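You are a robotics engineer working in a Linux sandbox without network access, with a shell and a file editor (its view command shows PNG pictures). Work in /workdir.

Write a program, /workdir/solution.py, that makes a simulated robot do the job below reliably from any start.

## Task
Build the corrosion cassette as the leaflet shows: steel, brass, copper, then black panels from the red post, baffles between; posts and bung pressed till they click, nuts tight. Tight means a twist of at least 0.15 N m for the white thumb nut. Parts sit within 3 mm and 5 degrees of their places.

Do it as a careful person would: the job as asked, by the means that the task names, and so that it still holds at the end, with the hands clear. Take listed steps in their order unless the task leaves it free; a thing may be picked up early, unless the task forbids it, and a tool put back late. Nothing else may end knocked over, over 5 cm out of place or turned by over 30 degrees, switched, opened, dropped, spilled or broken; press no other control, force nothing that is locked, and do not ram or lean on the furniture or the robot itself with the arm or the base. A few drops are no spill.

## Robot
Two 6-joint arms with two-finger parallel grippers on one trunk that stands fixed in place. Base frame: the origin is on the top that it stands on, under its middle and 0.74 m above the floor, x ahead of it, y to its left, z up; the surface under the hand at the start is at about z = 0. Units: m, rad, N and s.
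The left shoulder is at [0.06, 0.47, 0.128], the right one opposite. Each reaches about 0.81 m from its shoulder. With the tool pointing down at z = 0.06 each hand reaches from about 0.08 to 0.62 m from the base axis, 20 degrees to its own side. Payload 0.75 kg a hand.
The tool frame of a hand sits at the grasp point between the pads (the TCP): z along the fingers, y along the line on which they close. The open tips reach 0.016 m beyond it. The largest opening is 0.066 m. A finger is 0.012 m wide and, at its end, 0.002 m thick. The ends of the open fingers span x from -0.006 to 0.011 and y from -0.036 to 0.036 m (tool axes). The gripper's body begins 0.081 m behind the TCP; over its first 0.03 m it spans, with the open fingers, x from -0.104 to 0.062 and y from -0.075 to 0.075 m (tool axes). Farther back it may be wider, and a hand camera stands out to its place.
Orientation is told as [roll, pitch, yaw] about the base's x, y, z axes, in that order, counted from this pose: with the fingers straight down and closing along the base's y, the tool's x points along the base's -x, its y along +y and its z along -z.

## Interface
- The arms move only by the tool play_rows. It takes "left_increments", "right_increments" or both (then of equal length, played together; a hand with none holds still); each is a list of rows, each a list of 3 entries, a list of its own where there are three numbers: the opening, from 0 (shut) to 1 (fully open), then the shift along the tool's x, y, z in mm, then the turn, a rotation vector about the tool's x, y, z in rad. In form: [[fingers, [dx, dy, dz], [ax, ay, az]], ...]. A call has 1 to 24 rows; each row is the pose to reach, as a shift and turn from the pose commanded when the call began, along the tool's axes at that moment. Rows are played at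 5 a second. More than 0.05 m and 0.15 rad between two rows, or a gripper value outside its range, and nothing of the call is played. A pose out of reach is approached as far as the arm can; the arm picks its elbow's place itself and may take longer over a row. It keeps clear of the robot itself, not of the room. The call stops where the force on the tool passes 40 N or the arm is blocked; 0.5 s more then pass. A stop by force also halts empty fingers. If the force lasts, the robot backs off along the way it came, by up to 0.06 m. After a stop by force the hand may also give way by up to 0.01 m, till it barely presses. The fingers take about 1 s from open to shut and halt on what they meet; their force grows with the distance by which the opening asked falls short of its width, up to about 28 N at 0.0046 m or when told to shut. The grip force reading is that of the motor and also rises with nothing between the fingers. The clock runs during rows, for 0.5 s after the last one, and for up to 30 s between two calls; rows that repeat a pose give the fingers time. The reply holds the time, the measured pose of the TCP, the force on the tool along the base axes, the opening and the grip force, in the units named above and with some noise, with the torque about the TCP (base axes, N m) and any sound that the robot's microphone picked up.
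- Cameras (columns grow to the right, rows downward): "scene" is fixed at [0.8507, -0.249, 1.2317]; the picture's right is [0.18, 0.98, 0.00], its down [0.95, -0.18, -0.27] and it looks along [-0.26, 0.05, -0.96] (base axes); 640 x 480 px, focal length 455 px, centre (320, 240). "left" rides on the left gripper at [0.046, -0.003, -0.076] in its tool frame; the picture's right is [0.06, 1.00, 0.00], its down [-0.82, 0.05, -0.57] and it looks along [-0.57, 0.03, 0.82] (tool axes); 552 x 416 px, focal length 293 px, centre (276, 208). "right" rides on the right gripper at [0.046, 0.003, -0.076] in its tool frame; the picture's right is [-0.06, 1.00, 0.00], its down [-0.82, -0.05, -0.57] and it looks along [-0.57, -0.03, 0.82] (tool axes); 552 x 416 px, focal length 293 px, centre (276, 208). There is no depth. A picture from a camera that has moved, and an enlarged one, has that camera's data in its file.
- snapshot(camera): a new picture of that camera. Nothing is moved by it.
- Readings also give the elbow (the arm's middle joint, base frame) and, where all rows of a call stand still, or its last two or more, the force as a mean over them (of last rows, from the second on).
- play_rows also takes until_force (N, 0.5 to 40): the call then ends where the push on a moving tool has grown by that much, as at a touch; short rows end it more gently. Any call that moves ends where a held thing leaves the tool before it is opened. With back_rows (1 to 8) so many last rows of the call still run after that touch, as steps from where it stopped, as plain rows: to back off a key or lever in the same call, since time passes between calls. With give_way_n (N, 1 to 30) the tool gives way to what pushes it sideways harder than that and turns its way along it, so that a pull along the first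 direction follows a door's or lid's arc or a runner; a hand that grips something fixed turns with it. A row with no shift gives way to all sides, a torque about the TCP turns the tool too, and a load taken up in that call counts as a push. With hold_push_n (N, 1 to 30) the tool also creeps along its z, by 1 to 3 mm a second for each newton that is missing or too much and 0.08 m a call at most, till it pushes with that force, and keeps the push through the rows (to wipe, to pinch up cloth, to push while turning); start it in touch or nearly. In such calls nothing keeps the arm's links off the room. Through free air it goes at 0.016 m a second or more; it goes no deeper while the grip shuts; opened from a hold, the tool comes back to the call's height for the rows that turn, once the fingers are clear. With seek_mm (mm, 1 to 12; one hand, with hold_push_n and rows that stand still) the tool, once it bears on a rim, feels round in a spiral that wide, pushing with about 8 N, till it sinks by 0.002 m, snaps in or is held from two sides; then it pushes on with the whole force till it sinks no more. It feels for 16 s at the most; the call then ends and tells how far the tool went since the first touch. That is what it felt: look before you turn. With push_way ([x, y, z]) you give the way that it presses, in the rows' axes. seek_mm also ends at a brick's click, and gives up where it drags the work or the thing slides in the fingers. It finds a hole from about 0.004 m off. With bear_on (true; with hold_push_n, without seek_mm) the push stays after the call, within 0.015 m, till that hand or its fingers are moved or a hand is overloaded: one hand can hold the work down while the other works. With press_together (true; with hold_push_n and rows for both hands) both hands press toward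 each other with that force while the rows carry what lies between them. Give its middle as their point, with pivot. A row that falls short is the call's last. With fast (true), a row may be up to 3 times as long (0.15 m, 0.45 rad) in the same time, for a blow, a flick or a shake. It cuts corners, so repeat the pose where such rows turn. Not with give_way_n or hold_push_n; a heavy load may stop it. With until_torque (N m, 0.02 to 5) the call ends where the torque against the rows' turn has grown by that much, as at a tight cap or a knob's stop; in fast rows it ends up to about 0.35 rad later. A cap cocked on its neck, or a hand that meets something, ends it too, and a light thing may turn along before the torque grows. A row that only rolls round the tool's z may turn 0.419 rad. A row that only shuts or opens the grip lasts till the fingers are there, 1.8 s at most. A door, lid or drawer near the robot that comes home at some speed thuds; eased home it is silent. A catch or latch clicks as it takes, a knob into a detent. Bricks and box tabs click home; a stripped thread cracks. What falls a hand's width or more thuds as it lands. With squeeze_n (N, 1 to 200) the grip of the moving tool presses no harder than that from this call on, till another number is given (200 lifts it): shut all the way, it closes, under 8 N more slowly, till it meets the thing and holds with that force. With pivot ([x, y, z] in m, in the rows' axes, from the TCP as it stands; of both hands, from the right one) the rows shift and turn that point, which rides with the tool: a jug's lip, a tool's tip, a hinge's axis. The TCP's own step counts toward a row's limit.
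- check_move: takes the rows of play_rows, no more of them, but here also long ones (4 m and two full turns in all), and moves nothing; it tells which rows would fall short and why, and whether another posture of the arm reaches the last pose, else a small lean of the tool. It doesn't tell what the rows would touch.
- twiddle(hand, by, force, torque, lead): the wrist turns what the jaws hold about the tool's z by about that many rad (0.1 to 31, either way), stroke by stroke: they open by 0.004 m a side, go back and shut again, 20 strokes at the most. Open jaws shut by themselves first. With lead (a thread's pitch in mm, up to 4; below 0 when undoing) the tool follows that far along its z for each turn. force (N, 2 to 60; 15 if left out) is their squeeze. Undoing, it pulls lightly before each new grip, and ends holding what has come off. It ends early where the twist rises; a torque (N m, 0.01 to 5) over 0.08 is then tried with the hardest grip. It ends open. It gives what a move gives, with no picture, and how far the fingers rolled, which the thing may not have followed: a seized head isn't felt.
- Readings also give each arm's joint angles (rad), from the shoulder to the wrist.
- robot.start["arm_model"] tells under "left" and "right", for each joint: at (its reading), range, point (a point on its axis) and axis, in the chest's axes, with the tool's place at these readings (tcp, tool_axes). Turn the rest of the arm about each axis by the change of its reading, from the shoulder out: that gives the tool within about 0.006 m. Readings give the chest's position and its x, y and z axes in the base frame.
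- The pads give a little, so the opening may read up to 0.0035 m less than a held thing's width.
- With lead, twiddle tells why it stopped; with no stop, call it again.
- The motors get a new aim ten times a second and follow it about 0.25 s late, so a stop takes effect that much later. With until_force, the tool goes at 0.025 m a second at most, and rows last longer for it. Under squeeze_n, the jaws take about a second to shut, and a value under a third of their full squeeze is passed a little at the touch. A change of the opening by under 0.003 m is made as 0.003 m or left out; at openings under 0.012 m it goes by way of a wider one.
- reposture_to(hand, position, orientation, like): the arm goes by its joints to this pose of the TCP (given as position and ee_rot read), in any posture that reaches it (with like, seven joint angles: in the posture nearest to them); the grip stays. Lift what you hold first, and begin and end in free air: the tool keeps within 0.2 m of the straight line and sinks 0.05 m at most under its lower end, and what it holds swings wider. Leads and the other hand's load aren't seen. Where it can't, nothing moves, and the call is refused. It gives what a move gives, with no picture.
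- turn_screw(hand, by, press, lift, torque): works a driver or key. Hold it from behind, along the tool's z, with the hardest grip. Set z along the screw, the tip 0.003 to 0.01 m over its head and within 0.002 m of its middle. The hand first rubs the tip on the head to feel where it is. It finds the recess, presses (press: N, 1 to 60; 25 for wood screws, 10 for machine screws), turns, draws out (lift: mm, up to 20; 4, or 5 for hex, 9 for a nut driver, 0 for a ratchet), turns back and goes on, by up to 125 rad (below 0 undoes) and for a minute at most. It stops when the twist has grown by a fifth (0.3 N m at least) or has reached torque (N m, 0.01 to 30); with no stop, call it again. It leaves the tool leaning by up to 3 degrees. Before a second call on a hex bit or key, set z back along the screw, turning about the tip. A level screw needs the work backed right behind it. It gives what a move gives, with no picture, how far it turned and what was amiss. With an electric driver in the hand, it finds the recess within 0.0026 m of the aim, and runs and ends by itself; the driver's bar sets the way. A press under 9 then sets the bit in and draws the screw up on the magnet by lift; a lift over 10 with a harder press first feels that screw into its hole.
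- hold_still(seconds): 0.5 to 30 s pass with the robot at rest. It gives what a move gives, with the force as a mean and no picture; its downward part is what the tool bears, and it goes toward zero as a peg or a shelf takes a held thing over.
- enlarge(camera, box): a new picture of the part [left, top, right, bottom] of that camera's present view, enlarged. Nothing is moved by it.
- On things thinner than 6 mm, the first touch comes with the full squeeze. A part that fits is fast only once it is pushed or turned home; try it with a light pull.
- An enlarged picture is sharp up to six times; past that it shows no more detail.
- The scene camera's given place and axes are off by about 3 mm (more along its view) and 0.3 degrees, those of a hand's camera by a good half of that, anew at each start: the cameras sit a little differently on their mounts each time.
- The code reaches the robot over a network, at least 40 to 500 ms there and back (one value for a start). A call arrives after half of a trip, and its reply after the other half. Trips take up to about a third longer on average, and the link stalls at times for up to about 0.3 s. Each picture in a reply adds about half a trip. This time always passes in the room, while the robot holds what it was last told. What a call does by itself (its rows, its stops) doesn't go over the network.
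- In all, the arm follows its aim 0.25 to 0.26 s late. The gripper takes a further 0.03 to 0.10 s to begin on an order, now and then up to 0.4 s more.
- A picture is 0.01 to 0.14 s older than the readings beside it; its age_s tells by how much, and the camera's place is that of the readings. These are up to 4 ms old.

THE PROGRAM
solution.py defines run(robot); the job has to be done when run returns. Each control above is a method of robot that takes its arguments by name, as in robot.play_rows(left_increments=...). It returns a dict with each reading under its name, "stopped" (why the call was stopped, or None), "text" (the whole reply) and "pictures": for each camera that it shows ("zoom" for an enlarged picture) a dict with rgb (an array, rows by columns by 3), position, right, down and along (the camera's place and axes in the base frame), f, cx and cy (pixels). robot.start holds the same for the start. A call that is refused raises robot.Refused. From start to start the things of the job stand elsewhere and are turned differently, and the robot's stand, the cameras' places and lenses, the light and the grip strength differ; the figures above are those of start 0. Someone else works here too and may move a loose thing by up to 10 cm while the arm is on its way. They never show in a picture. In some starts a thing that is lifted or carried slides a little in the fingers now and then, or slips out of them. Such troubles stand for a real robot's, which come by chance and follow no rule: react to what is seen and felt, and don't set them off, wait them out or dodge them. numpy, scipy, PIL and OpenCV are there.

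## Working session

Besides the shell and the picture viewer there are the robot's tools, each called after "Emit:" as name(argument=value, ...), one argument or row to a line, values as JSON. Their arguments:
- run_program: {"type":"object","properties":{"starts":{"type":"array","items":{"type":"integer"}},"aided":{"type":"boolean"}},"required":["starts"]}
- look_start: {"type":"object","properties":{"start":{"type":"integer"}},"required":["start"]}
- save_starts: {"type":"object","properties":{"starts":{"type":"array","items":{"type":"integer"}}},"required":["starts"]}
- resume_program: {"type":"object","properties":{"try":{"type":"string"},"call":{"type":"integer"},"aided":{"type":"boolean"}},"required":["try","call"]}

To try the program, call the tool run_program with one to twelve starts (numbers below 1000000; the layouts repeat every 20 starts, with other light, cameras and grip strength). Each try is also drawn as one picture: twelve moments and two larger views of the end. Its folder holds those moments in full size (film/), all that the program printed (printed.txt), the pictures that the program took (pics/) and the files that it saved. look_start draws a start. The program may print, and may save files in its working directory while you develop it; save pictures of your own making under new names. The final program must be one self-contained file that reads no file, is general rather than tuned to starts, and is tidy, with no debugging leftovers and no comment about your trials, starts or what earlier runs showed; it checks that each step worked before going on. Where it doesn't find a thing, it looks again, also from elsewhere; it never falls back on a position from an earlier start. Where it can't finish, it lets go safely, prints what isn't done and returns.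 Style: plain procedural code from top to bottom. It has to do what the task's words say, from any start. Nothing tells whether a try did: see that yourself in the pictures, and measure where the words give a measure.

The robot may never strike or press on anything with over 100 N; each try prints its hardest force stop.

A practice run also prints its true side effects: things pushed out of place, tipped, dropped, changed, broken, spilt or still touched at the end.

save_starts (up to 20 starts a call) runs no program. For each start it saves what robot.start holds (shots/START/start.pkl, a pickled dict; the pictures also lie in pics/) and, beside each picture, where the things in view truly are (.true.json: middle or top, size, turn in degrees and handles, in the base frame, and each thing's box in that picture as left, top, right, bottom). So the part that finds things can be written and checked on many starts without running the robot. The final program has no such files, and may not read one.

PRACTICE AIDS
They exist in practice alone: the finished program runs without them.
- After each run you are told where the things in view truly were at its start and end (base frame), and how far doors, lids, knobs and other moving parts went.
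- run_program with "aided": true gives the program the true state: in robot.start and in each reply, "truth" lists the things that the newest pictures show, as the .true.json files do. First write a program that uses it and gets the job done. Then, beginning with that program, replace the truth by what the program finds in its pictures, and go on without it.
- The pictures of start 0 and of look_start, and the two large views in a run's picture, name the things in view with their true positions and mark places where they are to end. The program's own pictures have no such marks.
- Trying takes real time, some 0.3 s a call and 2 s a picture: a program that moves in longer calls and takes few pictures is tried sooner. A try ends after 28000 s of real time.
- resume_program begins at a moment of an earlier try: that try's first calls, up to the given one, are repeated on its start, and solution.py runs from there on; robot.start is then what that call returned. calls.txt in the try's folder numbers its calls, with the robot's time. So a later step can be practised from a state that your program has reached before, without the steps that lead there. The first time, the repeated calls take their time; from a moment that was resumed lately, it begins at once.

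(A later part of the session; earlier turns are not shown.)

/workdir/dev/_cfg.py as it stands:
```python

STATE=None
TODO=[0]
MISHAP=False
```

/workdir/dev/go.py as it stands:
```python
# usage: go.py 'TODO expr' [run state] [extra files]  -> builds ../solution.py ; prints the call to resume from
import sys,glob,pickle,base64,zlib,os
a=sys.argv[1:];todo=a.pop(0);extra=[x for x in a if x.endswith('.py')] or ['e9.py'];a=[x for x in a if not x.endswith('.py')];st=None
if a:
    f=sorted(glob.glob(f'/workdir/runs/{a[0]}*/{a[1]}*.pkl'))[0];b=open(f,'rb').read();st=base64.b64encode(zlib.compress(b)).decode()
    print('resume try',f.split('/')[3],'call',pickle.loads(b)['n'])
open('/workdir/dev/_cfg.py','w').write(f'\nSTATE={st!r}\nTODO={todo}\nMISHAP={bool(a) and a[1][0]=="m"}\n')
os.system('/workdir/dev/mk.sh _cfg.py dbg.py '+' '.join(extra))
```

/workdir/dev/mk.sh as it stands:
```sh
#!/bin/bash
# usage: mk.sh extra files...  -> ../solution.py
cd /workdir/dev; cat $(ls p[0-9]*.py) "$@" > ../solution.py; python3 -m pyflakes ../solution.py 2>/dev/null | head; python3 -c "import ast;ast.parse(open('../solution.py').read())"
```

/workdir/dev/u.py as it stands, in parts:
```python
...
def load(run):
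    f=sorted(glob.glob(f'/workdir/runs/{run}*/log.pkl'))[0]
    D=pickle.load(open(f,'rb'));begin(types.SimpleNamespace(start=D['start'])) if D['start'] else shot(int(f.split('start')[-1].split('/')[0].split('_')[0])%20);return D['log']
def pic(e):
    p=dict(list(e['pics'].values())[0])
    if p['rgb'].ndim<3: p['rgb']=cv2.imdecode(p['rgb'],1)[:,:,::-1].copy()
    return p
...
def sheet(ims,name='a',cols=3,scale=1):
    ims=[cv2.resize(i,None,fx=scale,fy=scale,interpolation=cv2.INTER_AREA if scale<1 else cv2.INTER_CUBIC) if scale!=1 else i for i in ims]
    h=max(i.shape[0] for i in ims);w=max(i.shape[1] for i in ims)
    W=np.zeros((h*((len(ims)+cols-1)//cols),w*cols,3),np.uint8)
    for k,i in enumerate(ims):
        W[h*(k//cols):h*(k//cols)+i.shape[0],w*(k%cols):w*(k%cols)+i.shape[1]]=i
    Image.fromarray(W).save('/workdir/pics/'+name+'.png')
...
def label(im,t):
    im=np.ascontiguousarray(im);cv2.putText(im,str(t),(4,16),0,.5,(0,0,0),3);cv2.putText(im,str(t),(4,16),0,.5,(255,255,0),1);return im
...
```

```bash
cd /workdir/runs; for s in 100 102 105 109; do echo == $s; sed -n '/STEP/,$p' 022_start$s/log.txt | grep -v "^\[[0-9]*\] >" | cut -c1-150; done
```

```text
== 100
[46] STEP 0 orange bung t 109.0 real 124
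[48]   fit left board True 1.0 74 [0.5, 0.3, 0.2] [0.1, -0.1, -0.1]
[48]   fit left bung True 0.94 142 [0.1, 0.1, -0.9] [-0.0, 0.0, 0.0]
[48] < rule_out_lookalikes None [700.0, 335.0, 9.0] [0.24, -0.97, -0.01] 14
[54] < close_in True tilt 30 bend 0.69 w 23.8 [0.8, 0.6, 1.7]
[56]   fit left bung True 0.97 112 [-0.0, 0.9, -0.1] [-0.3, 0.5, 0.1]
[58]   fit left bung True 0.98 111 [0.1, 0.5, -0.0] [0.0, 0.0, 0.0]
[64]   fit left base True 0.88 75 [0.0, -0.1, 0.6] [0.2, 0.0, 0.0]
[64]   STRAY from 0.64
[64]   fit left bung True 0.9 156 [5.7, 5.5, -0.4] [0.9, 0.3, 0.0]
[68]   fit right base True 0.91 106 [0.5, -0.9, 1.1] [-0.5, -0.3, 0.1]
[68]   STRAY from 0.68
[68]   fit right board True 0.98 165 [1.5, 13.2, 0.4] [2.1, -0.1, -1.4]
[68]   fit right bung True 0.89 192 [-1.0, -0.0, -2.0] [-0.6, -0.6, 0.1]
[68] < rule_out_lookalikes None [376.0, 64.0, 9.0] [-0.01, -1.0, -0.0] 0
[75] < close_in True tilt 45 bend 1.25 w 16.6 [-0.0, -0.3, 0.7]
[77]   fit right bung True 0.98 138 [0.1, 0.7, 0.3] [-0.2, -0.1, 0.1]
[82]   fit left base True 1.0 350 [-1.8, 1.1, 0.1] [1.1, -0.1, 0.2]
[82]   fit left bung True 0.98 136 [1.1, -0.1, 0.8] [-0.7, -0.2, -0.1]
[83]   fit right base True 1.0 146 [0.7, -0.3, 0.1] [0.0, -0.1, 0.0]
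[83]   fit right bung True 0.88 141 [-0.3, -0.5, 0.1] [0.5, 0.3, -0.1]
[87]   fit left base True 1.0 350 [-0.5, 0.1, -0.3] [0.3, -0.1, -0.1]
[87]   fit left bung True 0.98 137 [1.2, 0.5, 0.4] [-0.0, 0.0, -0.0]
[88]   fit right base True 1.0 169 [0.7, -0.1, -0.1] [0.1, -0.0, 0.1]
[88]   fit right bung True 0.86 139 [0.2, -0.1, 0.3] [0.1, 0.2, -0.1]
[93]   fit left base True 0.99 350 [-0.3, -0.3, -0.2] [0.2, -0.1, -0.0]
[93]   fit left bung True 0.97 111 [1.2, -0.7, 0.5] [-1.0, -0.6, 0.1]
[94]   fit right base True 1.0 157 [0.4, 0.6, -0.1] [0.0, 0.0, 0.0]
[94]   fit right bung True 0.85 137 [-0.5, 0.0, 0.4] [-0.1, 0.2, -0.2]
[96]    press [-0.3, -2.3, 11.0] tip [0.0, -0.2, 12.9] seen [1.3, -0.3, 6.2] 0.95
[98]    press [2.9, 0.9, 13.1] tip [0.1, -0.0, 12.2] seen [1.3, -0.1, 5.4] 0.98
[100]    press [3.6, -0.1, 16.8] tip [-0.0, 0.1, 11.3] seen [1.3, -0.2, 4.7] 0.97
[101] SOUND ['heard: snap']
[102]    press [5.7, 2.4, 19.6] tip [0.1, 0.8, 7.7] seen [-0.6, 0.8, 0.1] 0.96
[104]    press [2.9, 2.7, -9.1] tip [-0.4, 0.6, 8.2] seen [-0.6, 0.8, 0.2] 0.94
[104] < bear_down None 1
[104] < lower True [-0.6, 0.7, 0.4] 0.3 tilt 44 bend 1.19
[107]   fit left base True 0.88 350 [-0.8, 0.1, -1.1] [-0.6, 0.1, -0.1]
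[107]   fit left bung True 0.91 160 [-1.1, -0.7, -2.0] [-2.6, -2.3, -0.0]
[108]   fit right base True 1.0 188 [-0.0, -0.7, -0.4] [0.2, 0.1, 0.1]
[108]   fit right bung True 0.86 152 [-0.9, -0.3, -0.1] [0.4, 0.0, -0.0]
[108] < insert None [-0.3, 0.5, 0.6] 3.6
[114] time 250.41
== 102
[45] STEP 0 orange bung t 120.8 real 126
[48]   fit right bung True 0.96 231 [0.3, 0.5, 2.3] [-2.0, -0.1, -0.0]
[48] < rule_out_lookalikes None [610.0, -99.0, 9.0] [0.2, 0.98, -0.01] 169
[51] < close_in True tilt 33 bend 0.72 w 16.6 [1.3, -0.4, 0.4]
[53]   fit right bung True 0.93 190 [0.6, 0.8, 0.3] [-0.1, -0.0, 0.2]
[57]   fit right bung True 0.95 189 [-0.3, 0.0, -0.2] [0.2, -0.1, -0.1]
[62]   fit right base True 1.0 142 [0.0, -2.7, -0.2] [-0.5, -0.1, -0.0]
[62]   fit right bung True 0.98 217 [-2.0, -0.9, 0.5] [-0.1, 0.0, -0.0]
[64]   fit right base True 0.89 66 [0.1, -0.1, -0.1] [0.2, 0.0, 0.1]
[64]   fit right bung True 0.92 191 [0.4, 0.1, 0.2] [0.2, -0.2, 0.0]
[64] < rule_out_lookalikes None [347.0, -171.0, 9.0] [0.99, -0.17, -0.0] 80
[67] < close_in True tilt 30 bend 1.24 w 16.3 [-0.2, 0.6, -1.3]
[69]   fit right bung True 0.96 165 [0.0, 0.4, 0.3] [-0.1, -0.1, 0.1]
[74]   fit left base True 0.95 350 [-3.1, 4.2, 0.1] [0.5, 0.1, -0.1]
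[74]   fit left bung True 0.95 143 [0.1, 1.1, -1.6] [0.2, 0.0, -0.1]
[75]   fit right base True 0.9 313 [0.0, 0.5, 0.0] [-0.2, 0.2, -0.1]
[75]   fit right bung True 0.87 144 [0.3, -1.5, 1.2] [-0.4, 0.1, -0.0]
[78]   fit left base True 0.96 350 [0.2, 0.1, 0.2] [0.1, -0.1, 0.1]
[78]   fit left bung True 0.89 144 [-0.2, -0.5, 0.1] [-0.3, -0.1, 0.1]
[79]   fit right base True 0.94 294 [0.2, 0.0, 0.0] [-0.1, -0.0, -0.0]
[79]   fit right bung True 0.93 138 [-0.0, -0.2, -0.1] [-0.2, -0.0, 0.0]
[85]   fit left base True 0.95 350 [-0.2, 0.0, 0.0] [0.0, 0.0, 0.0]
[85]   fit left bung True 0.93 127 [0.1, -1.0, 0.8] [-0.3, 0.2, -0.1]
[86]   fit right base True 0.86 245 [0.6, -0.2, 0.3] [0.0, -0.1, -0.2]
[86]   fit right bung True 0.93 108 [-0.0, 0.1, -0.4] [-0.2, 0.1, -0.0]
[88]    press [-1.6, 1.1, 11.7] tip [4.2, -0.5, 10.5] seen [1.3, 0.2, 6.2] 0.98
[90]    press [-4.3, 2.8, 15.3] tip [4.1, -0.5, 9.1] seen [1.4, 0.3, 5.1] 0.98
[92]    press [4.1, 3.2, 19.3] tip [4.1, -0.2, 8.6] seen [1.4, -0.1, 2.7] 0.95
[93] SOUND ['heard: snap']
[94]    press [6.7, 6.8, 19.4] tip [4.0, -0.4, 4.5] seen [0.9, -0.4, 0.5] 0.98
[96]    press [-0.9, 0.9, -9.0] tip [4.0, -0.6, 4.6] seen [0.7, -0.5, 0.6] 0.99
[96] < bear_down None 1
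[96] < lower True [-0.1, -0.4, -0.6] 0.1 tilt 59 bend 1.37
[99]   fit left base True 0.98 350 [-0.0, -0.3, -0.0] [-0.0, -0.0, 0.1]
[99]   fit left bung True 0.92 134 [-0.1, 0.3, -2.4] [-0.5, -0.2, -0.0]
[100]   fit right base True 0.82 332 [0.5, 0.3, -0.1] [0.0, 0.1, -0.1]
[100]   fit right bung True 0.92 111 [0.0, 0.1, -0.4] [0.6, -0.0, -0.0]
[100] < insert None [-0.1, -0.4, -0.1] 0.2
[107] time 290.4
== 105
[45] STEP 0 orange bung t 107.1 real 121
[47]   fit left board True 0.77 169 [2.7, 0.1, 0.7] [-0.3, -0.4, 0.1]
[47]   fit left bung True 0.98 228 [-1.1, 0.2, 0.8] [0.0, -0.2, -0.0]
[47] < rule_out_lookalikes None [662.0, 482.0, 10.0] [0.94, -0.35, -0.0] 69
[53] < close_in True tilt 30 bend 1.08 w 16.6 [-0.9, 0.5, 0.2]
[55]   fit left bung True 0.93 179 [-0.2, 1.3, -0.4] [-0.2, -0.1, -0.1]
[57]   fit left bung True 0.96 194 [1.5, -0.7, 0.2] [0.4, -0.0, 0.0]
[62]   fit left base True 1.0 143 [0.2, -1.0, -0.4] [-0.1, -0.1, 0.2]
[62]   fit left bung True 0.97 214 [1.9, 2.0, 1.7] [-0.1, 0.1, 0.0]
[66]   fit right base True 0.85 350 [2.0, -1.2, 0.4] [-0.4, -0.0, -0.4]
[66]   fit right board True 1.0 35 [-0.2, -0.1, -0.6] [0.0, 0.0, 0.0]
[66]   fit right bung True 0.83 178 [0.0, 0.9, -1.9] [-0.0, 0.1, 0.0]
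[66] < rule_out_lookalikes None [441.0, 63.0, 27.0] [-0.0, -1.0, 0.0] 0
[71] < close_in True tilt 45 bend 0.95 w 16.6 [0.3, 0.5, 0.2]
[73]   fit right bung True 0.98 147 [0.0, 0.6, 0.0] [0.6, 0.0, -0.0]
[78]   fit left base True 0.92 350 [-0.2, 0.1, 0.2] [-0.1, -0.4, -0.1]
[78]   fit left bung True 0.94 144 [-0.2, 1.9, -2.2] [-0.3, 0.2, -0.1]
[79]   fit right base True 0.81 97 [-1.4, 0.0, -0.7] [-0.2, 0.3, -0.0]
[79]   fit right bung True 0.95 156 [-0.5, -1.4, 0.9] [-0.3, -0.2, 0.1]
[81]   fit left base True 0.9 350 [0.5, -0.2, 0.7] [0.0, -0.1, -0.1]
[81]   fit left bung True 0.89 143 [0.1, 0.3, -0.3] [-0.4, -0.1, 0.0]
[82]   fit right base True 0.93 107 [0.2, 0.0, -0.5] [-0.1, -0.0, -0.2]
[82]   fit right bung True 0.94 148 [-0.1, -0.2, -0.0] [-0.1, 0.0, -0.0]
[90]   fit left base True 0.93 350 [0.6, -0.5, 0.4] [-0.0, -0.1, 0.2]
[90]   fit left bung True 0.87 128 [0.2, -0.1, -0.3] [0.3, -0.5, 0.3]
[91]   fit right base True 0.84 99 [0.1, 0.0, -0.4] [-0.1, 0.1, -0.1]
[91]   fit right bung True 0.88 148 [-0.2, -0.1, 0.2] [0.0, 0.3, -0.2]
[93]    press [8.1, 6.2, 10.3] tip [2.5, -1.5, 11.3] seen [0.6, -0.3, 6.0] 0.98
[95]    press [-1.8, -0.7, 13.9] tip [2.6, -1.5, 10.6] seen [0.8, -0.3, 5.1] 0.96
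[97]    press [-3.0, -1.6, 16.9] tip [2.6, -1.4, 10.1] seen [0.8, -0.2, 4.5] 0.96
[98] SOUND ['heard: snap']
[99]    press [8.0, 7.9, 20.1] tip [1.9, -0.5, 5.6] seen [0.2, 0.2, 0.1] 0.97
[101]    press [-4.9, -2.8, -8.5] tip [1.7, -0.6, 5.6] seen [-0.1, 0.8, 0.4] 0.97
[101] < bear_down None 1
[101] < lower True [0.2, 1.1, -0.4] 0.9 tilt 44 bend 0.95
[104]   fit left base True 0.88 350 [0.0, 0.5, 0.4] [-0.0, -0.1, -0.0]
[104]   fit left bung True 0.89 129 [0.9, 2.2, -3.9] [-2.4, -0.4, 0.0]
[105]   fit right base True 0.96 166 [-0.0, -0.4, -0.4] [0.1, -0.0, -0.2]
[105]   fit right bung True 0.91 155 [-0.1, -0.7, -0.3] [-0.4, -0.5, 0.0]
[105] < insert None [0.4, 0.2, -0.1] 2.3
[111] time 250.05
== 109
[44] STEP 0 orange bung t 98.5 real 113
[46]   fit left board False 0.68 112 [0.1, -0.6, 0.3] [-0.1, 0.0, 0.1]
[46]   fit left bung True 0.92 194 [-1.4, 0.1, 1.6] [-0.5, 0.8, -0.1]
[46] < rule_out_lookalikes None [432.0, 442.0, 9.0] [0.99, 0.11, -0.0] 97
[50] < close_in True tilt 30 bend 1.23 w 16.7 [-0.3, -0.5, -0.1]
[52]   fit left bung True 0.95 162 [-0.8, 0.6, 0.4] [0.4, -0.2, -0.2]
[57]   fit right base True 0.98 296 [0.2, 0.6, -0.1] [0.1, 0.1, -0.2]
[57]   fit right bung True 0.96 151 [-1.4, 1.4, -0.5] [-0.9, 0.2, -0.2]
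[58]   fit left base True 0.92 350 [-1.5, -0.1, 1.8] [-0.1, -0.2, -0.0]
[58]   fit left bung True 0.91 132 [-0.2, -0.9, 0.4] [0.2, 0.2, -0.2]
[62]   fit right base True 0.98 269 [-0.2, 0.2, -0.2] [0.0, 0.2, 0.0]
[62]   fit right bung True 0.95 151 [-0.2, 0.2, 0.1] [-0.2, -0.0, 0.0]
[63]   fit left base True 0.91 350 [-0.3, 0.5, -0.0] [-0.2, 0.0, 0.1]
[63]   fit left bung True 0.93 143 [-0.1, -0.2, 0.1] [0.0, 0.1, -0.1]
[71]   fit right base True 1.0 224 [-0.1, -0.5, 0.2] [0.0, -0.0, 0.0]
[71]   fit right bung True 0.96 140 [-0.3, -0.4, 0.4] [-1.9, 0.3, -0.3]
[72]   fit left base True 0.96 350 [-0.3, 0.2, -0.1] [-0.1, 0.1, 0.0]
[72]   fit left bung True 0.93 105 [0.5, 0.2, -0.2] [-0.6, 0.0, 0.1]
[74]    press [-3.7, 3.4, 11.6] tip [-0.3, -1.2, 11.5] seen [-0.1, 0.2, 5.9] 0.98
[76]    press [3.4, -2.8, 15.6] tip [-0.2, -1.4, 10.7] seen [-0.1, 0.4, 5.1] 0.98
[78]    press [-9.2, 7.5, 21.2] tip [-0.1, -1.2, 9.9] seen [-0.1, 0.2, 4.3] 0.98
[79] SOUND ['heard: snap']
[80]    press [2.3, -2.9, 22.8] tip [0.5, -0.8, 5.9] seen [1.0, -0.1, 0.1] 0.94
[82]    press [17.3, -13.8, -6.5] tip [0.2, -0.5, 6.1] seen [0.0, 0.3, 1.4] 0.96
[82] < bear_down None 1
[82] < lower True [-0.3, 1.2, 0.3] 1.7 tilt 59 bend 0.64
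[85]   fit right base True 0.99 243 [-0.0, 0.0, -0.0] [-0.0, 0.1, 0.1]
[85]   fit right bung True 0.97 161 [-0.8, -0.0, -0.8] [-2.6, -0.6, -0.0]
[86]   fit left base True 0.98 350 [-1.0, 0.3, 0.5] [0.1, -0.1, 0.0]
[86]   fit left bung True 0.92 117 [-0.0, -0.3, 0.2] [-0.7, 0.1, -0.0]
[86] < insert None [0.1, 0.7, 0.7] 5.1
[92] time 194.98
```

```bash
cd /workdir/dev; python3 go.py None
```

```text
(no output)
```

Emit:
run_program(
  starts=[121,125,131,139],
)

```text
start 121: the program ran to its end; ended at 2434 s after 1458 calls; force stops 0; side effects: none; picture: runs/023_start121/film.png
truly, at the start (base frame, m): cassette base middle [0.499, -0.107, 0.016], turned 65.0 degrees; slotted rail middle [0.483, 0.411, 0.011], turned -6.0 degrees; slotted rail middle [0.515, 0.174, 0.017], turned 180.0 degrees; steel panel middle [0.544, -0.392, 0.036], turned 88.0 degrees; steel panel middle [0.617, -0.437, 0.036], turned 88.0 degrees; white baffle middle [0.465, -0.473, 0.036], turned 88.0 degrees; brass panel middle [0.62, -0.353, 0.036], turned 88.0 degrees; brass panel middle [0.467, -0.431, 0.036], turned 88.0 degrees; white baffle middle [0.54, -0.476, 0.036], turned 88.0 degrees; copper panel middle [0.615, -0.479, 0.036], turned 88.0 degrees; copper panel middle [0.545, -0.35, 0.036], turned 88.0 degrees; white baffle middle [0.469, -0.389, 0.036], turned 88.0 degrees; anodised panel middle [0.619, -0.395, 0.036], turned 88.0 degrees; anodised panel middle [0.542, -0.434, 0.036], turned 88.0 degrees; keeper bar middle [0.516, 0.22, 0.02], turned 180.0 degrees; purple lot tag middle [0.392, -0.377, 0.027], turned 88.0 degrees
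truly, at the end (base frame, m): cassette base middle [0.498, -0.106, 0.016], turned 66.0 degrees; slotted rail middle [0.52, -0.116, 0.029], turned -114.0 degrees; slotted rail middle [0.476, -0.096, 0.029], turned 66.0 degrees; steel panel middle [0.456, -0.196, 0.056], turned 66.0 degrees; steel panel middle [0.465, -0.178, 0.056], turned 66.0 degrees; white baffle middle [0.472, -0.16, 0.056], turned -114.0 degrees; brass panel middle [0.49, -0.124, 0.056], turned -114.0 degrees; brass panel middle [0.481, -0.142, 0.056], turned -114.0 degrees; white baffle middle [0.523, -0.051, 0.056], turned -114.0 degrees; copper panel middle [0.514, -0.069, 0.056], turned -114.0 degrees; copper panel middle [0.507, -0.088, 0.056], turned -114.0 degrees; white baffle middle [0.496, -0.107, 0.056], turned 66.0 degrees; anodised panel middle [0.532, -0.033, 0.056], turned -115.0 degrees; anodised panel middle [0.54, -0.015, 0.056], turned -114.0 degrees; keeper bar middle [0.497, -0.107, 0.093], turned 66.0 degrees; purple lot tag middle [0.575, -0.063, 0.039], turned 66.0 degrees
The cassette is built.

start 125: the program ran to its end; ended at 2129 s after 1130 calls; force stops 0; side effects: none; picture: runs/023_start125/film.png
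truly, at the start (base frame, m): cassette base middle [0.474, 0.06, 0.016], turned 109.0 degrees; slotted rail middle [0.636, 0.12, 0.011], turned 84.0 degrees; slotted rail middle [0.515, 0.324, 0.017], turned 180.0 degrees; steel panel middle [0.55, -0.229, 0.036], turned 90.0 degrees; steel panel middle [0.625, -0.271, 0.036], turned 90.0 degrees; white baffle middle [0.475, -0.313, 0.036], turned 90.0 degrees; brass panel middle [0.625, -0.187, 0.036], turned 90.0 degrees; brass panel middle [0.475, -0.271, 0.036], turned 90.0 degrees; white baffle middle [0.55, -0.313, 0.036], turned 90.0 degrees; copper panel middle [0.625, -0.313, 0.036], turned 90.0 degrees; copper panel middle [0.55, -0.187, 0.036], turned 90.0 degrees; white baffle middle [0.475, -0.229, 0.036], turned 90.0 degrees; anodised panel middle [0.625, -0.229, 0.036], turned 90.0 degrees; anodised panel middle [0.55, -0.271, 0.036], turned 90.0 degrees; keeper bar middle [0.516, 0.37, 0.02], turned 180.0 degrees; purple lot tag middle [0.398, -0.22, 0.027], turned 90.0 degrees
truly, at the end (base frame, m): cassette base middle [0.471, 0.061, 0.016], turned 109.0 degrees; slotted rail middle [0.449, 0.053, 0.029], turned 109.0 degrees; slotted rail middle [0.494, 0.069, 0.029], turned -71.0 degrees; steel panel middle [0.505, -0.033, 0.056], turned 109.0 degrees; steel panel middle [0.498, -0.014, 0.056], turned 109.0 degrees; white baffle middle [0.491, 0.004, 0.056], turned 109.0 degrees; brass panel middle [0.479, 0.042, 0.056], turned 109.0 degrees; brass panel middle [0.485, 0.023, 0.056], turned 109.0 degrees; white baffle middle [0.452, 0.118, 0.056], turned -71.0 degrees; copper panel middle [0.459, 0.099, 0.056], turned -72.0 degrees; copper panel middle [0.466, 0.08, 0.056], turned 108.0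 degrees; white baffle middle [0.472, 0.061, 0.056], turned 109.0 degrees; anodised panel middle [0.439, 0.156, 0.056], turned -71.0 degrees; anodised panel middle [0.445, 0.136, 0.056], turned -71.0 degrees; keeper bar middle [0.472, 0.06, 0.093], turned 109.0 degrees; purple lot tag middle [0.499, 0.144, 0.039], turned 109.0 degrees
137 trouble: the left hand has missed the rail 2
900 trouble: the nut 1 is not where it was
The cassette is built.

start 131: the program ran to its end; ended at 1891 s after 1058 calls; force stops 0; side effects: none; picture: runs/023_start131/film.png
truly, at the start (base frame, m): cassette base middle [0.456, -0.031, 0.016], turned 91.0 degrees; slotted rail middle [0.661, 0.187, 0.011], turned -91.0 degrees; slotted rail middle [0.465, 0.224, 0.017], turned 180.0 degrees; steel panel middle [0.492, -0.334, 0.036], turned 89.0 degrees; steel panel middle [0.566, -0.377, 0.036], turned 89.0 degrees; white baffle middle [0.415, -0.417, 0.036], turned 89.0 degrees; brass panel middle [0.567, -0.293, 0.036], turned 89.0 degrees; brass panel middle [0.416, -0.375, 0.036], turned 89.0 degrees; white baffle middle [0.49, -0.418, 0.036], turned 89.0 degrees; copper panel middle [0.565, -0.419, 0.036], turned 89.0 degrees; copper panel middle [0.492, -0.292, 0.036], turned 89.0 degrees; white baffle middle [0.417, -0.333, 0.036], turned 89.0 degrees; anodised panel middle [0.567, -0.335, 0.036], turned 89.0 degrees; anodised panel middle [0.491, -0.376, 0.036], turned 89.0 degrees; keeper bar middle [0.466, 0.27, 0.02], turned 180.0 degrees; purple lot tag middle [0.34, -0.322, 0.027], turned 89.0 degrees
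truly, at the end (base frame, m): cassette base middle [0.453, -0.03, 0.016], turned 91.0 degrees; slotted rail middle [0.428, -0.03, 0.029], turned 91.0 degrees; slotted rail middle [0.477, -0.029, 0.029], turned -89.0 degrees; steel panel middle [0.455, -0.13, 0.056], turned 91.0 degrees; steel panel middle [0.455, -0.109, 0.056], turned 91.0 degrees; white baffle middle [0.451, -0.031, 0.056], turned -89.0 degrees; brass panel middle [0.453, -0.07, 0.056], turned 91.0 degrees; brass panel middle [0.454, -0.05, 0.056], turned -89.0 degrees; white baffle middle [0.453, 0.03, 0.056], turned 91.0 degrees; copper panel middle [0.453, 0.01, 0.056], turned 91.0 degrees; copper panel middle [0.452, -0.01, 0.056], turned 91.0 degrees; white baffle middle [0.455, -0.09, 0.056], turned 91.0 degrees; anodised panel middle [0.451, 0.05, 0.056], turned -89.0 degrees; anodised panel middle [0.452, 0.07, 0.056], turned 91.0 degrees; keeper bar middle [0.453, -0.031, 0.093], turned 91.0 degrees; purple lot tag middle [0.504, 0.041, 0.039], turned 91.0 degrees
The cassette is built.

start 139: the program ran to its end; ended at 2416 s after 1313 calls; force stops 4, the hardest at 44 N; side effects: none; picture: runs/023_start139/film.png
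truly, at the start (base frame, m): cassette base middle [0.499, 0.02, 0.016], turned 90.0 degrees; slotted rail middle [0.643, 0.067, 0.011], turned -86.0 degrees; slotted rail middle [0.515, 0.274, 0.017], turned 180.0 degrees; steel panel middle [0.55, -0.279, 0.036], turned 90.0 degrees; steel panel middle [0.625, -0.321, 0.036], turned 90.0 degrees; white baffle middle [0.475, -0.363, 0.036], turned 90.0 degrees; brass panel middle [0.625, -0.237, 0.036], turned 90.0 degrees; brass panel middle [0.475, -0.321, 0.036], turned 90.0 degrees; white baffle middle [0.55, -0.363, 0.036], turned 90.0 degrees; copper panel middle [0.625, -0.363, 0.036], turned 90.0 degrees; copper panel middle [0.55, -0.237, 0.036], turned 90.0 degrees; white baffle middle [0.475, -0.279, 0.036], turned 90.0 degrees; anodised panel middle [0.625, -0.279, 0.036], turned 90.0 degrees; anodised panel middle [0.55, -0.321, 0.036], turned 90.0 degrees; keeper bar middle [0.516, 0.32, 0.02], turned 180.0 degrees; purple lot tag middle [0.398, -0.27, 0.027], turned 90.0 degrees
truly, at the end (base frame, m): cassette base middle [0.49, 0.016, 0.016], turned 87.0 degrees; slotted rail middle [0.466, 0.017, 0.029], turned 87.0 degrees; slotted rail middle [0.514, 0.015, 0.029], turned -93.0 degrees; steel panel middle [0.486, -0.084, 0.056], turned 87.0 degrees; steel panel middle [0.487, -0.064, 0.056], turned 87.0 degrees; white baffle middle [0.491, 0.016, 0.056], turned 87.0 degrees; brass panel middle [0.489, -0.024, 0.056], turned 87.0 degrees; brass panel middle [0.49, -0.004, 0.056], turned 87.0 degrees; white baffle middle [0.494, 0.076, 0.056], turned -93.0 degrees; copper panel middle [0.493, 0.056, 0.056], turned -93.0 degrees; copper panel middle [0.491, 0.036, 0.056], turned -93.0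 degrees; white baffle middle [0.488, -0.044, 0.056], turned 87.0 degrees; anodised panel middle [0.495, 0.116, 0.056], turned -93.0 degrees; anodised panel middle [0.494, 0.096, 0.056], turned -92.0 degrees; keeper bar middle [0.489, 0.015, 0.093], turned 87.0 degrees; purple lot tag middle [0.546, 0.083, 0.039], turned 87.0 degrees
The cassette is built.
```

```bash
cd /workdir/runs; for s in 121 125 131 139; do echo == $s; grep -E "STEP|TROUBLE|STOP|SOUND|twist_taken [0-9-]|push_home|lower False|stroke" 023_start$s/log.txt | grep -v "^\[[0-9]*\] >" | cut -c1-130 | awk '{ if ($2=="STEP") printf "\n%s S%s %s; ", $1,$3,$5; else {printf "%s; ", $0} }'; echo; done
```

```text
== 121

[47] S0 bung; [86] SOUND ['heard: snap']; 
[91] S1 rail; 
[137] S2 rail; [171] < lower False [-0.3, -0.6, 19.6] 0.4 tilt 45 bend 1.57; [179] < lower False [0.2, 0.2, 18.5] 0.7 tilt 46 bend 1.57; 
[192] S3 panel; 
[225] S4 panel; 
[256] S5 panel; [280] < lower False [-0.3, 0.6, 18.5] 0.3 tilt 15 bend 1.07; [290] < lower False [-0.4, 0.7, 18.9] 0.3 tilt 16 bend 1.07; 
[302] S6 panel; 
[331] S7 panel; 
[373] S8 panel; 
[411] S9 panel; 
[453] S10 panel; 
[494] S11 panel; 
[537] S12 panel; 
[584] S13 panel; 
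[626] S14 post; [664] SOUND ['heard: snap']; 
[669] S15 post; [702] SOUND ['heard: snap']; 
[707] S16 keeper; 
[751] S17 nut; [794] stroke right 0 720 540; [894] STOP stopped in row 4 (right hand): the torque grew by the amount asked; the commanded pose is now the measured one; [911] < twist_taken 0.33; 
[912] S18 nut; [936] < lower False [-0.1, -0.2, 14.3] 0.2 tilt 47 bend 0.94; [953] stroke left 45 650 580; [1052] < twist_taken 0.07; [1072] < twist_taken 0.04; [1094] < twist_taken 0.09; [1115] < twist_taken 0.09; [1138] < twist_taken 0.04; [1160] < twist_taken 0.05; [1181] < twist_taken 0.08; [1204] < twist_taken 0.05; [1229] < twist_taken 0.05; [1251] < twist_taken 0.09; [1272] < twist_taken 0.05; [1294] < twist_taken 0.02; [1316] < twist_taken 0.15; [1336] < twist_taken 0.07; [1360] < twist_taken 0.03; [1364] STOP stopped in row 7 (left hand): the torque grew by the amount asked; the commanded pose is now the measured one; [1382] < twist_taken 0.39; 
[1383] S19 tag; [1428] < lower False [2.0, 0.7, 19.9] 1.0 tilt 47 bend 1.04; [1437] < lower False [0.3, -1.3, 18.7] 0.8 tilt 46 bend 1.04; 
== 125

[46] S0 bung; [87] SOUND ['heard: snap']; 
[92] S1 rail; 
[125] S2 rail; [137] TROUBLE the left hand has missed the rail 2; 
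[149] S2 rail; 
[175] S3 panel; 
[208] S4 panel; 
[237] S5 panel; 
[269] S6 panel; 
[298] S7 panel; 
[328] S8 panel; 
[357] S9 panel; 
[388] S10 panel; 
[432] S11 panel; 
[475] S12 panel; 
[516] S13 panel; 
[587] S14 post; [629] SOUND ['heard: snap']; 
[634] S15 post; [657] SOUND ['heard: snap']; 
[662] S16 keeper; 
[697] S17 nut; [725] stroke right 30 690 610; [880] STOP stopped in row 3 (right hand): the torque grew by the amount asked; the commanded pose is now the measured one; [897] < twist_taken 0.39; 
[898] S18 nut; [900] TROUBLE the nut 1 is not where it was; 
[912] S18 nut; [936] < lower False [-2.4, -1.6, 16.1] 2.5 tilt 18 bend 1.43; [951] stroke left 0 720 540; [1063] STOP stopped in row 3 (left hand): the torque grew by the amount asked; the commanded pose is now the measured one; [1083] < twist_taken 0.32; 
[1084] S19 tag; 
== 131

[51] S0 bung; [75] SOUND ['heard: snap']; 
[80] S1 rail; 
[113] S2 rail; 
[169] S3 panel; 
[202] S4 panel; 
[230] S5 panel; 
[259] S6 panel; 
[283] S7 panel; 
[313] S8 panel; 
[344] S9 panel; 
[373] S10 panel; 
[407] S11 panel; 
[445] S12 panel; 
[488] S13 panel; 
[529] S14 post; [567] SOUND ['heard: snap']; 
[572] S15 post; [595] SOUND ['heard: snap']; 
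[600] S16 keeper; 
[633] S17 nut; [665] < lower False [-1.5, 0.9, 15.2] 0.9 tilt 62 bend 0.53; [681] < lower False [-0.5, 0.4, 16.0] 0.8 tilt 62 bend 0.55; [701] stroke right 0 720 540; [815] STOP stopped in row 3 (right hand): the torque grew by the amount asked; the commanded pose is now the measured one; [835] < twist_taken 0.39; 
[836] S18 nut; [860] < lower False [0.7, 1.7, 12.3] 0.5 tilt 47 bend 1.56; [873] stroke left 15 660 510; [998] STOP stopped in row 3 (left hand): the torque grew by the amount asked; the commanded pose is now the measured one; [1017] < twist_taken 0.36; 
[1018] S19 tag; [1037] < lower False [2.1, -0.9, 21.7] 0.9 tilt 45 bend 0.65; 
== 139

[45] S0 bung; [55] STOP stopped in row 5 (left hand): the force on the tool passed its limit at 40 N (the readings are from after the stop); the; [106] STOP stopped in row 5 (left hand): the force on the tool passed its limit at 40 N (the readings are from after the stop); th; [180] STOP stopped in row 4 (right hand): the force on the tool passed its limit at 40 N (the readings are from after the stop); t; [185] < push_home None [-1.2, 0.3, 2.3] 7.5; [203] STOP stopped in row 4 (right hand): the force on the tool passed its limit at 44 N (the readings are from after the stop); t; [204] SOUND ['heard: snap']; [209] < push_home None [-0.8, -0.9, 1.2] 6.6; 
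[209] S1 rail; [250] < lower False [1.0, -1.9, 22.4] 0.7 tilt 45 bend 0.90; [265] < lower False [2.4, -2.9, 23.5] 1.0 tilt 45 bend 0.88; 
[284] S2 rail; 
[344] S3 panel; 
[379] S4 panel; 
[406] S5 panel; 
[436] S6 panel; 
[461] S7 panel; 
[492] S8 panel; 
[537] S9 panel; 
[580] S10 panel; 
[625] S11 panel; 
[680] S12 panel; 
[730] S13 panel; 
[777] S14 post; [828] SOUND ['heard: snap']; 
[833] S15 post; [857] SOUND ['heard: snap']; 
[862] S16 keeper; 
[890] S17 nut; [914] < lower False [-0.6, -1.6, 13.3] 0.3 tilt 61 bend 0.69; [926] < lower False [-1.2, -1.2, 13.0] 0.1 tilt 61 bend 0.69; [941] stroke right 30 370 250; [1065] STOP stopped in row 3 (right hand): the torque grew by the amount asked; the commanded pose is now the measured one; [1085] < twist_taken 0.33; 
[1086] S18 nut; [1117] stroke left 30 660 530; [1240] STOP stopped in row 16 (left hand): the torque grew by the amount asked; the commanded pose is now the measured one; [1257] < twist_taken 0.37; 
[1258] S19 tag; 
```

View /workdir/runs/023_start139/film.png

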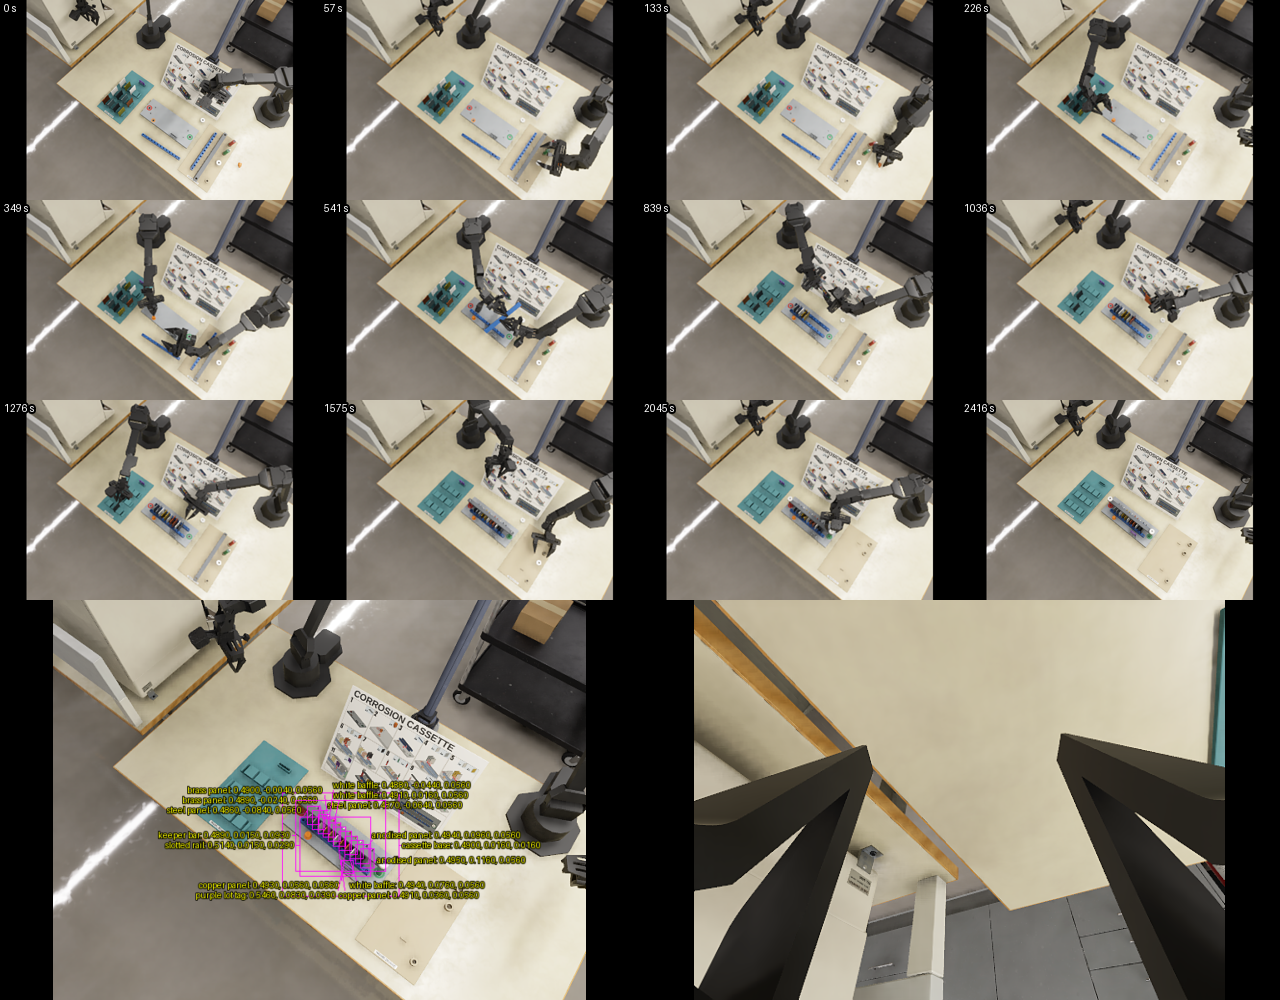

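```bash
cd /workdir/runs/023_start139; ls | head -60; ls film; cat printed.txt; cd ../../dev; cat > fin.py <<'E'
import sys
exec(open('u.py').read())
ims=[]
for r in sys.argv[1:]:
    L=load(r);ims+=[label(pic(e),r) for e in L[-3:]]
sheet(ims,'a',3,0.7)
E
python3 fin.py 023_start121 023_start125 023_start131 023_start139 && echo ok
```

```text
b0_45.pkl
b10_580.pkl
b11_625.pkl
b12_680.pkl
b13_730.pkl
b14_777.pkl
b15_833.pkl
b16_862.pkl
b17_890.pkl
b18_1086.pkl
b19_1258.pkl
b1_209.pkl
b2_284.pkl
b3_344.pkl
b4_379.pkl
b5_406.pkl
b6_436.pkl
b7_461.pkl
b8_492.pkl
b9_537.pkl
calls.txt
film
film.png
log.pkl
log.txt
pics
printed.txt
solution.py
00_0s.png
01_57s.png
02_133s.png
03_226s.png
04_349s.png
05_541s.png
06_839s.png
07_1036s.png
08_1276s.png
09_1575s.png
10_2045s.png
11_2416s.png
The cassette is built.Traceback (most recent call last):
  File "/workdir/dev/fin.py", line 5, in <module>
    L=load(r);ims+=[label(pic(e),r) for e in L[-3:]]
                    ~~~~~^^^^^^^^^^
  File "<string>", line 28, in label
cv2.error: OpenCV(4.12.0) :-1: error: (-5:Bad argument) in function 'putText'
> Overload resolution failed:
>  - img data type = object is not supported
>  - Expected Ptr<cv::UMat> for argument 'img'
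```

View /workdir/pics/a.png

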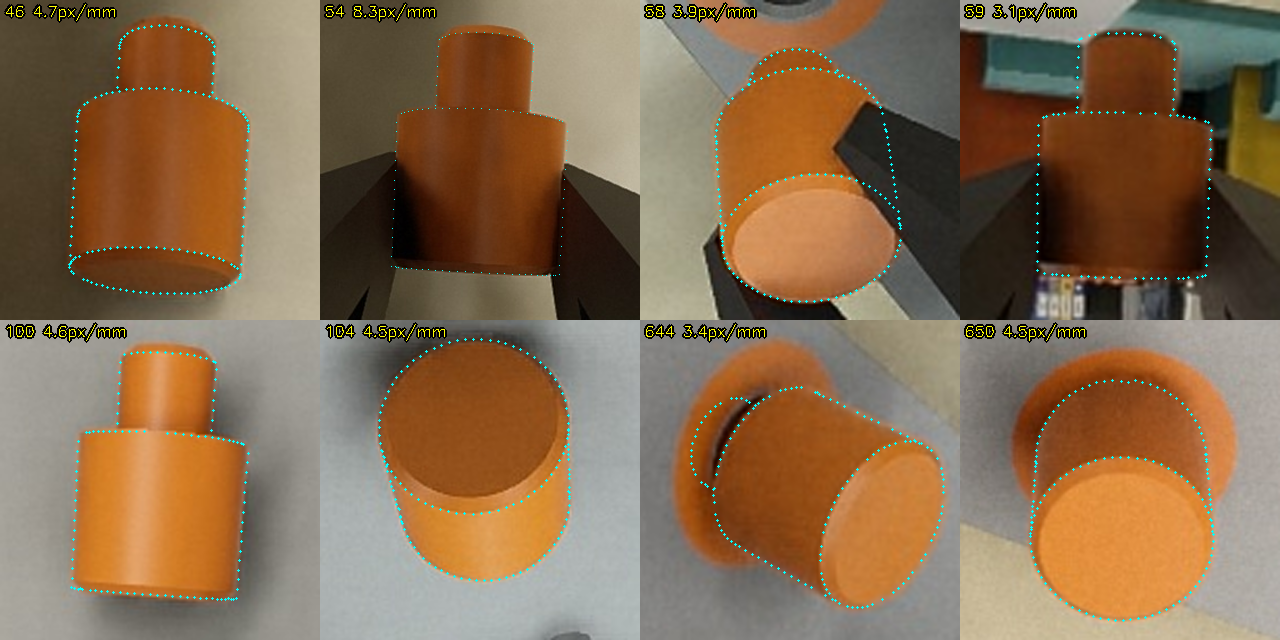

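```bash
cd /workdir/dev; sed -i 's/label(pic(e),r)/label(pic(e)["rgb"],r)/' fin.py; rm -f ../pics/a.png; python3 fin.py 023_start121 023_start125 023_start131 023_start139 && echo ok
```

```text
ok
```

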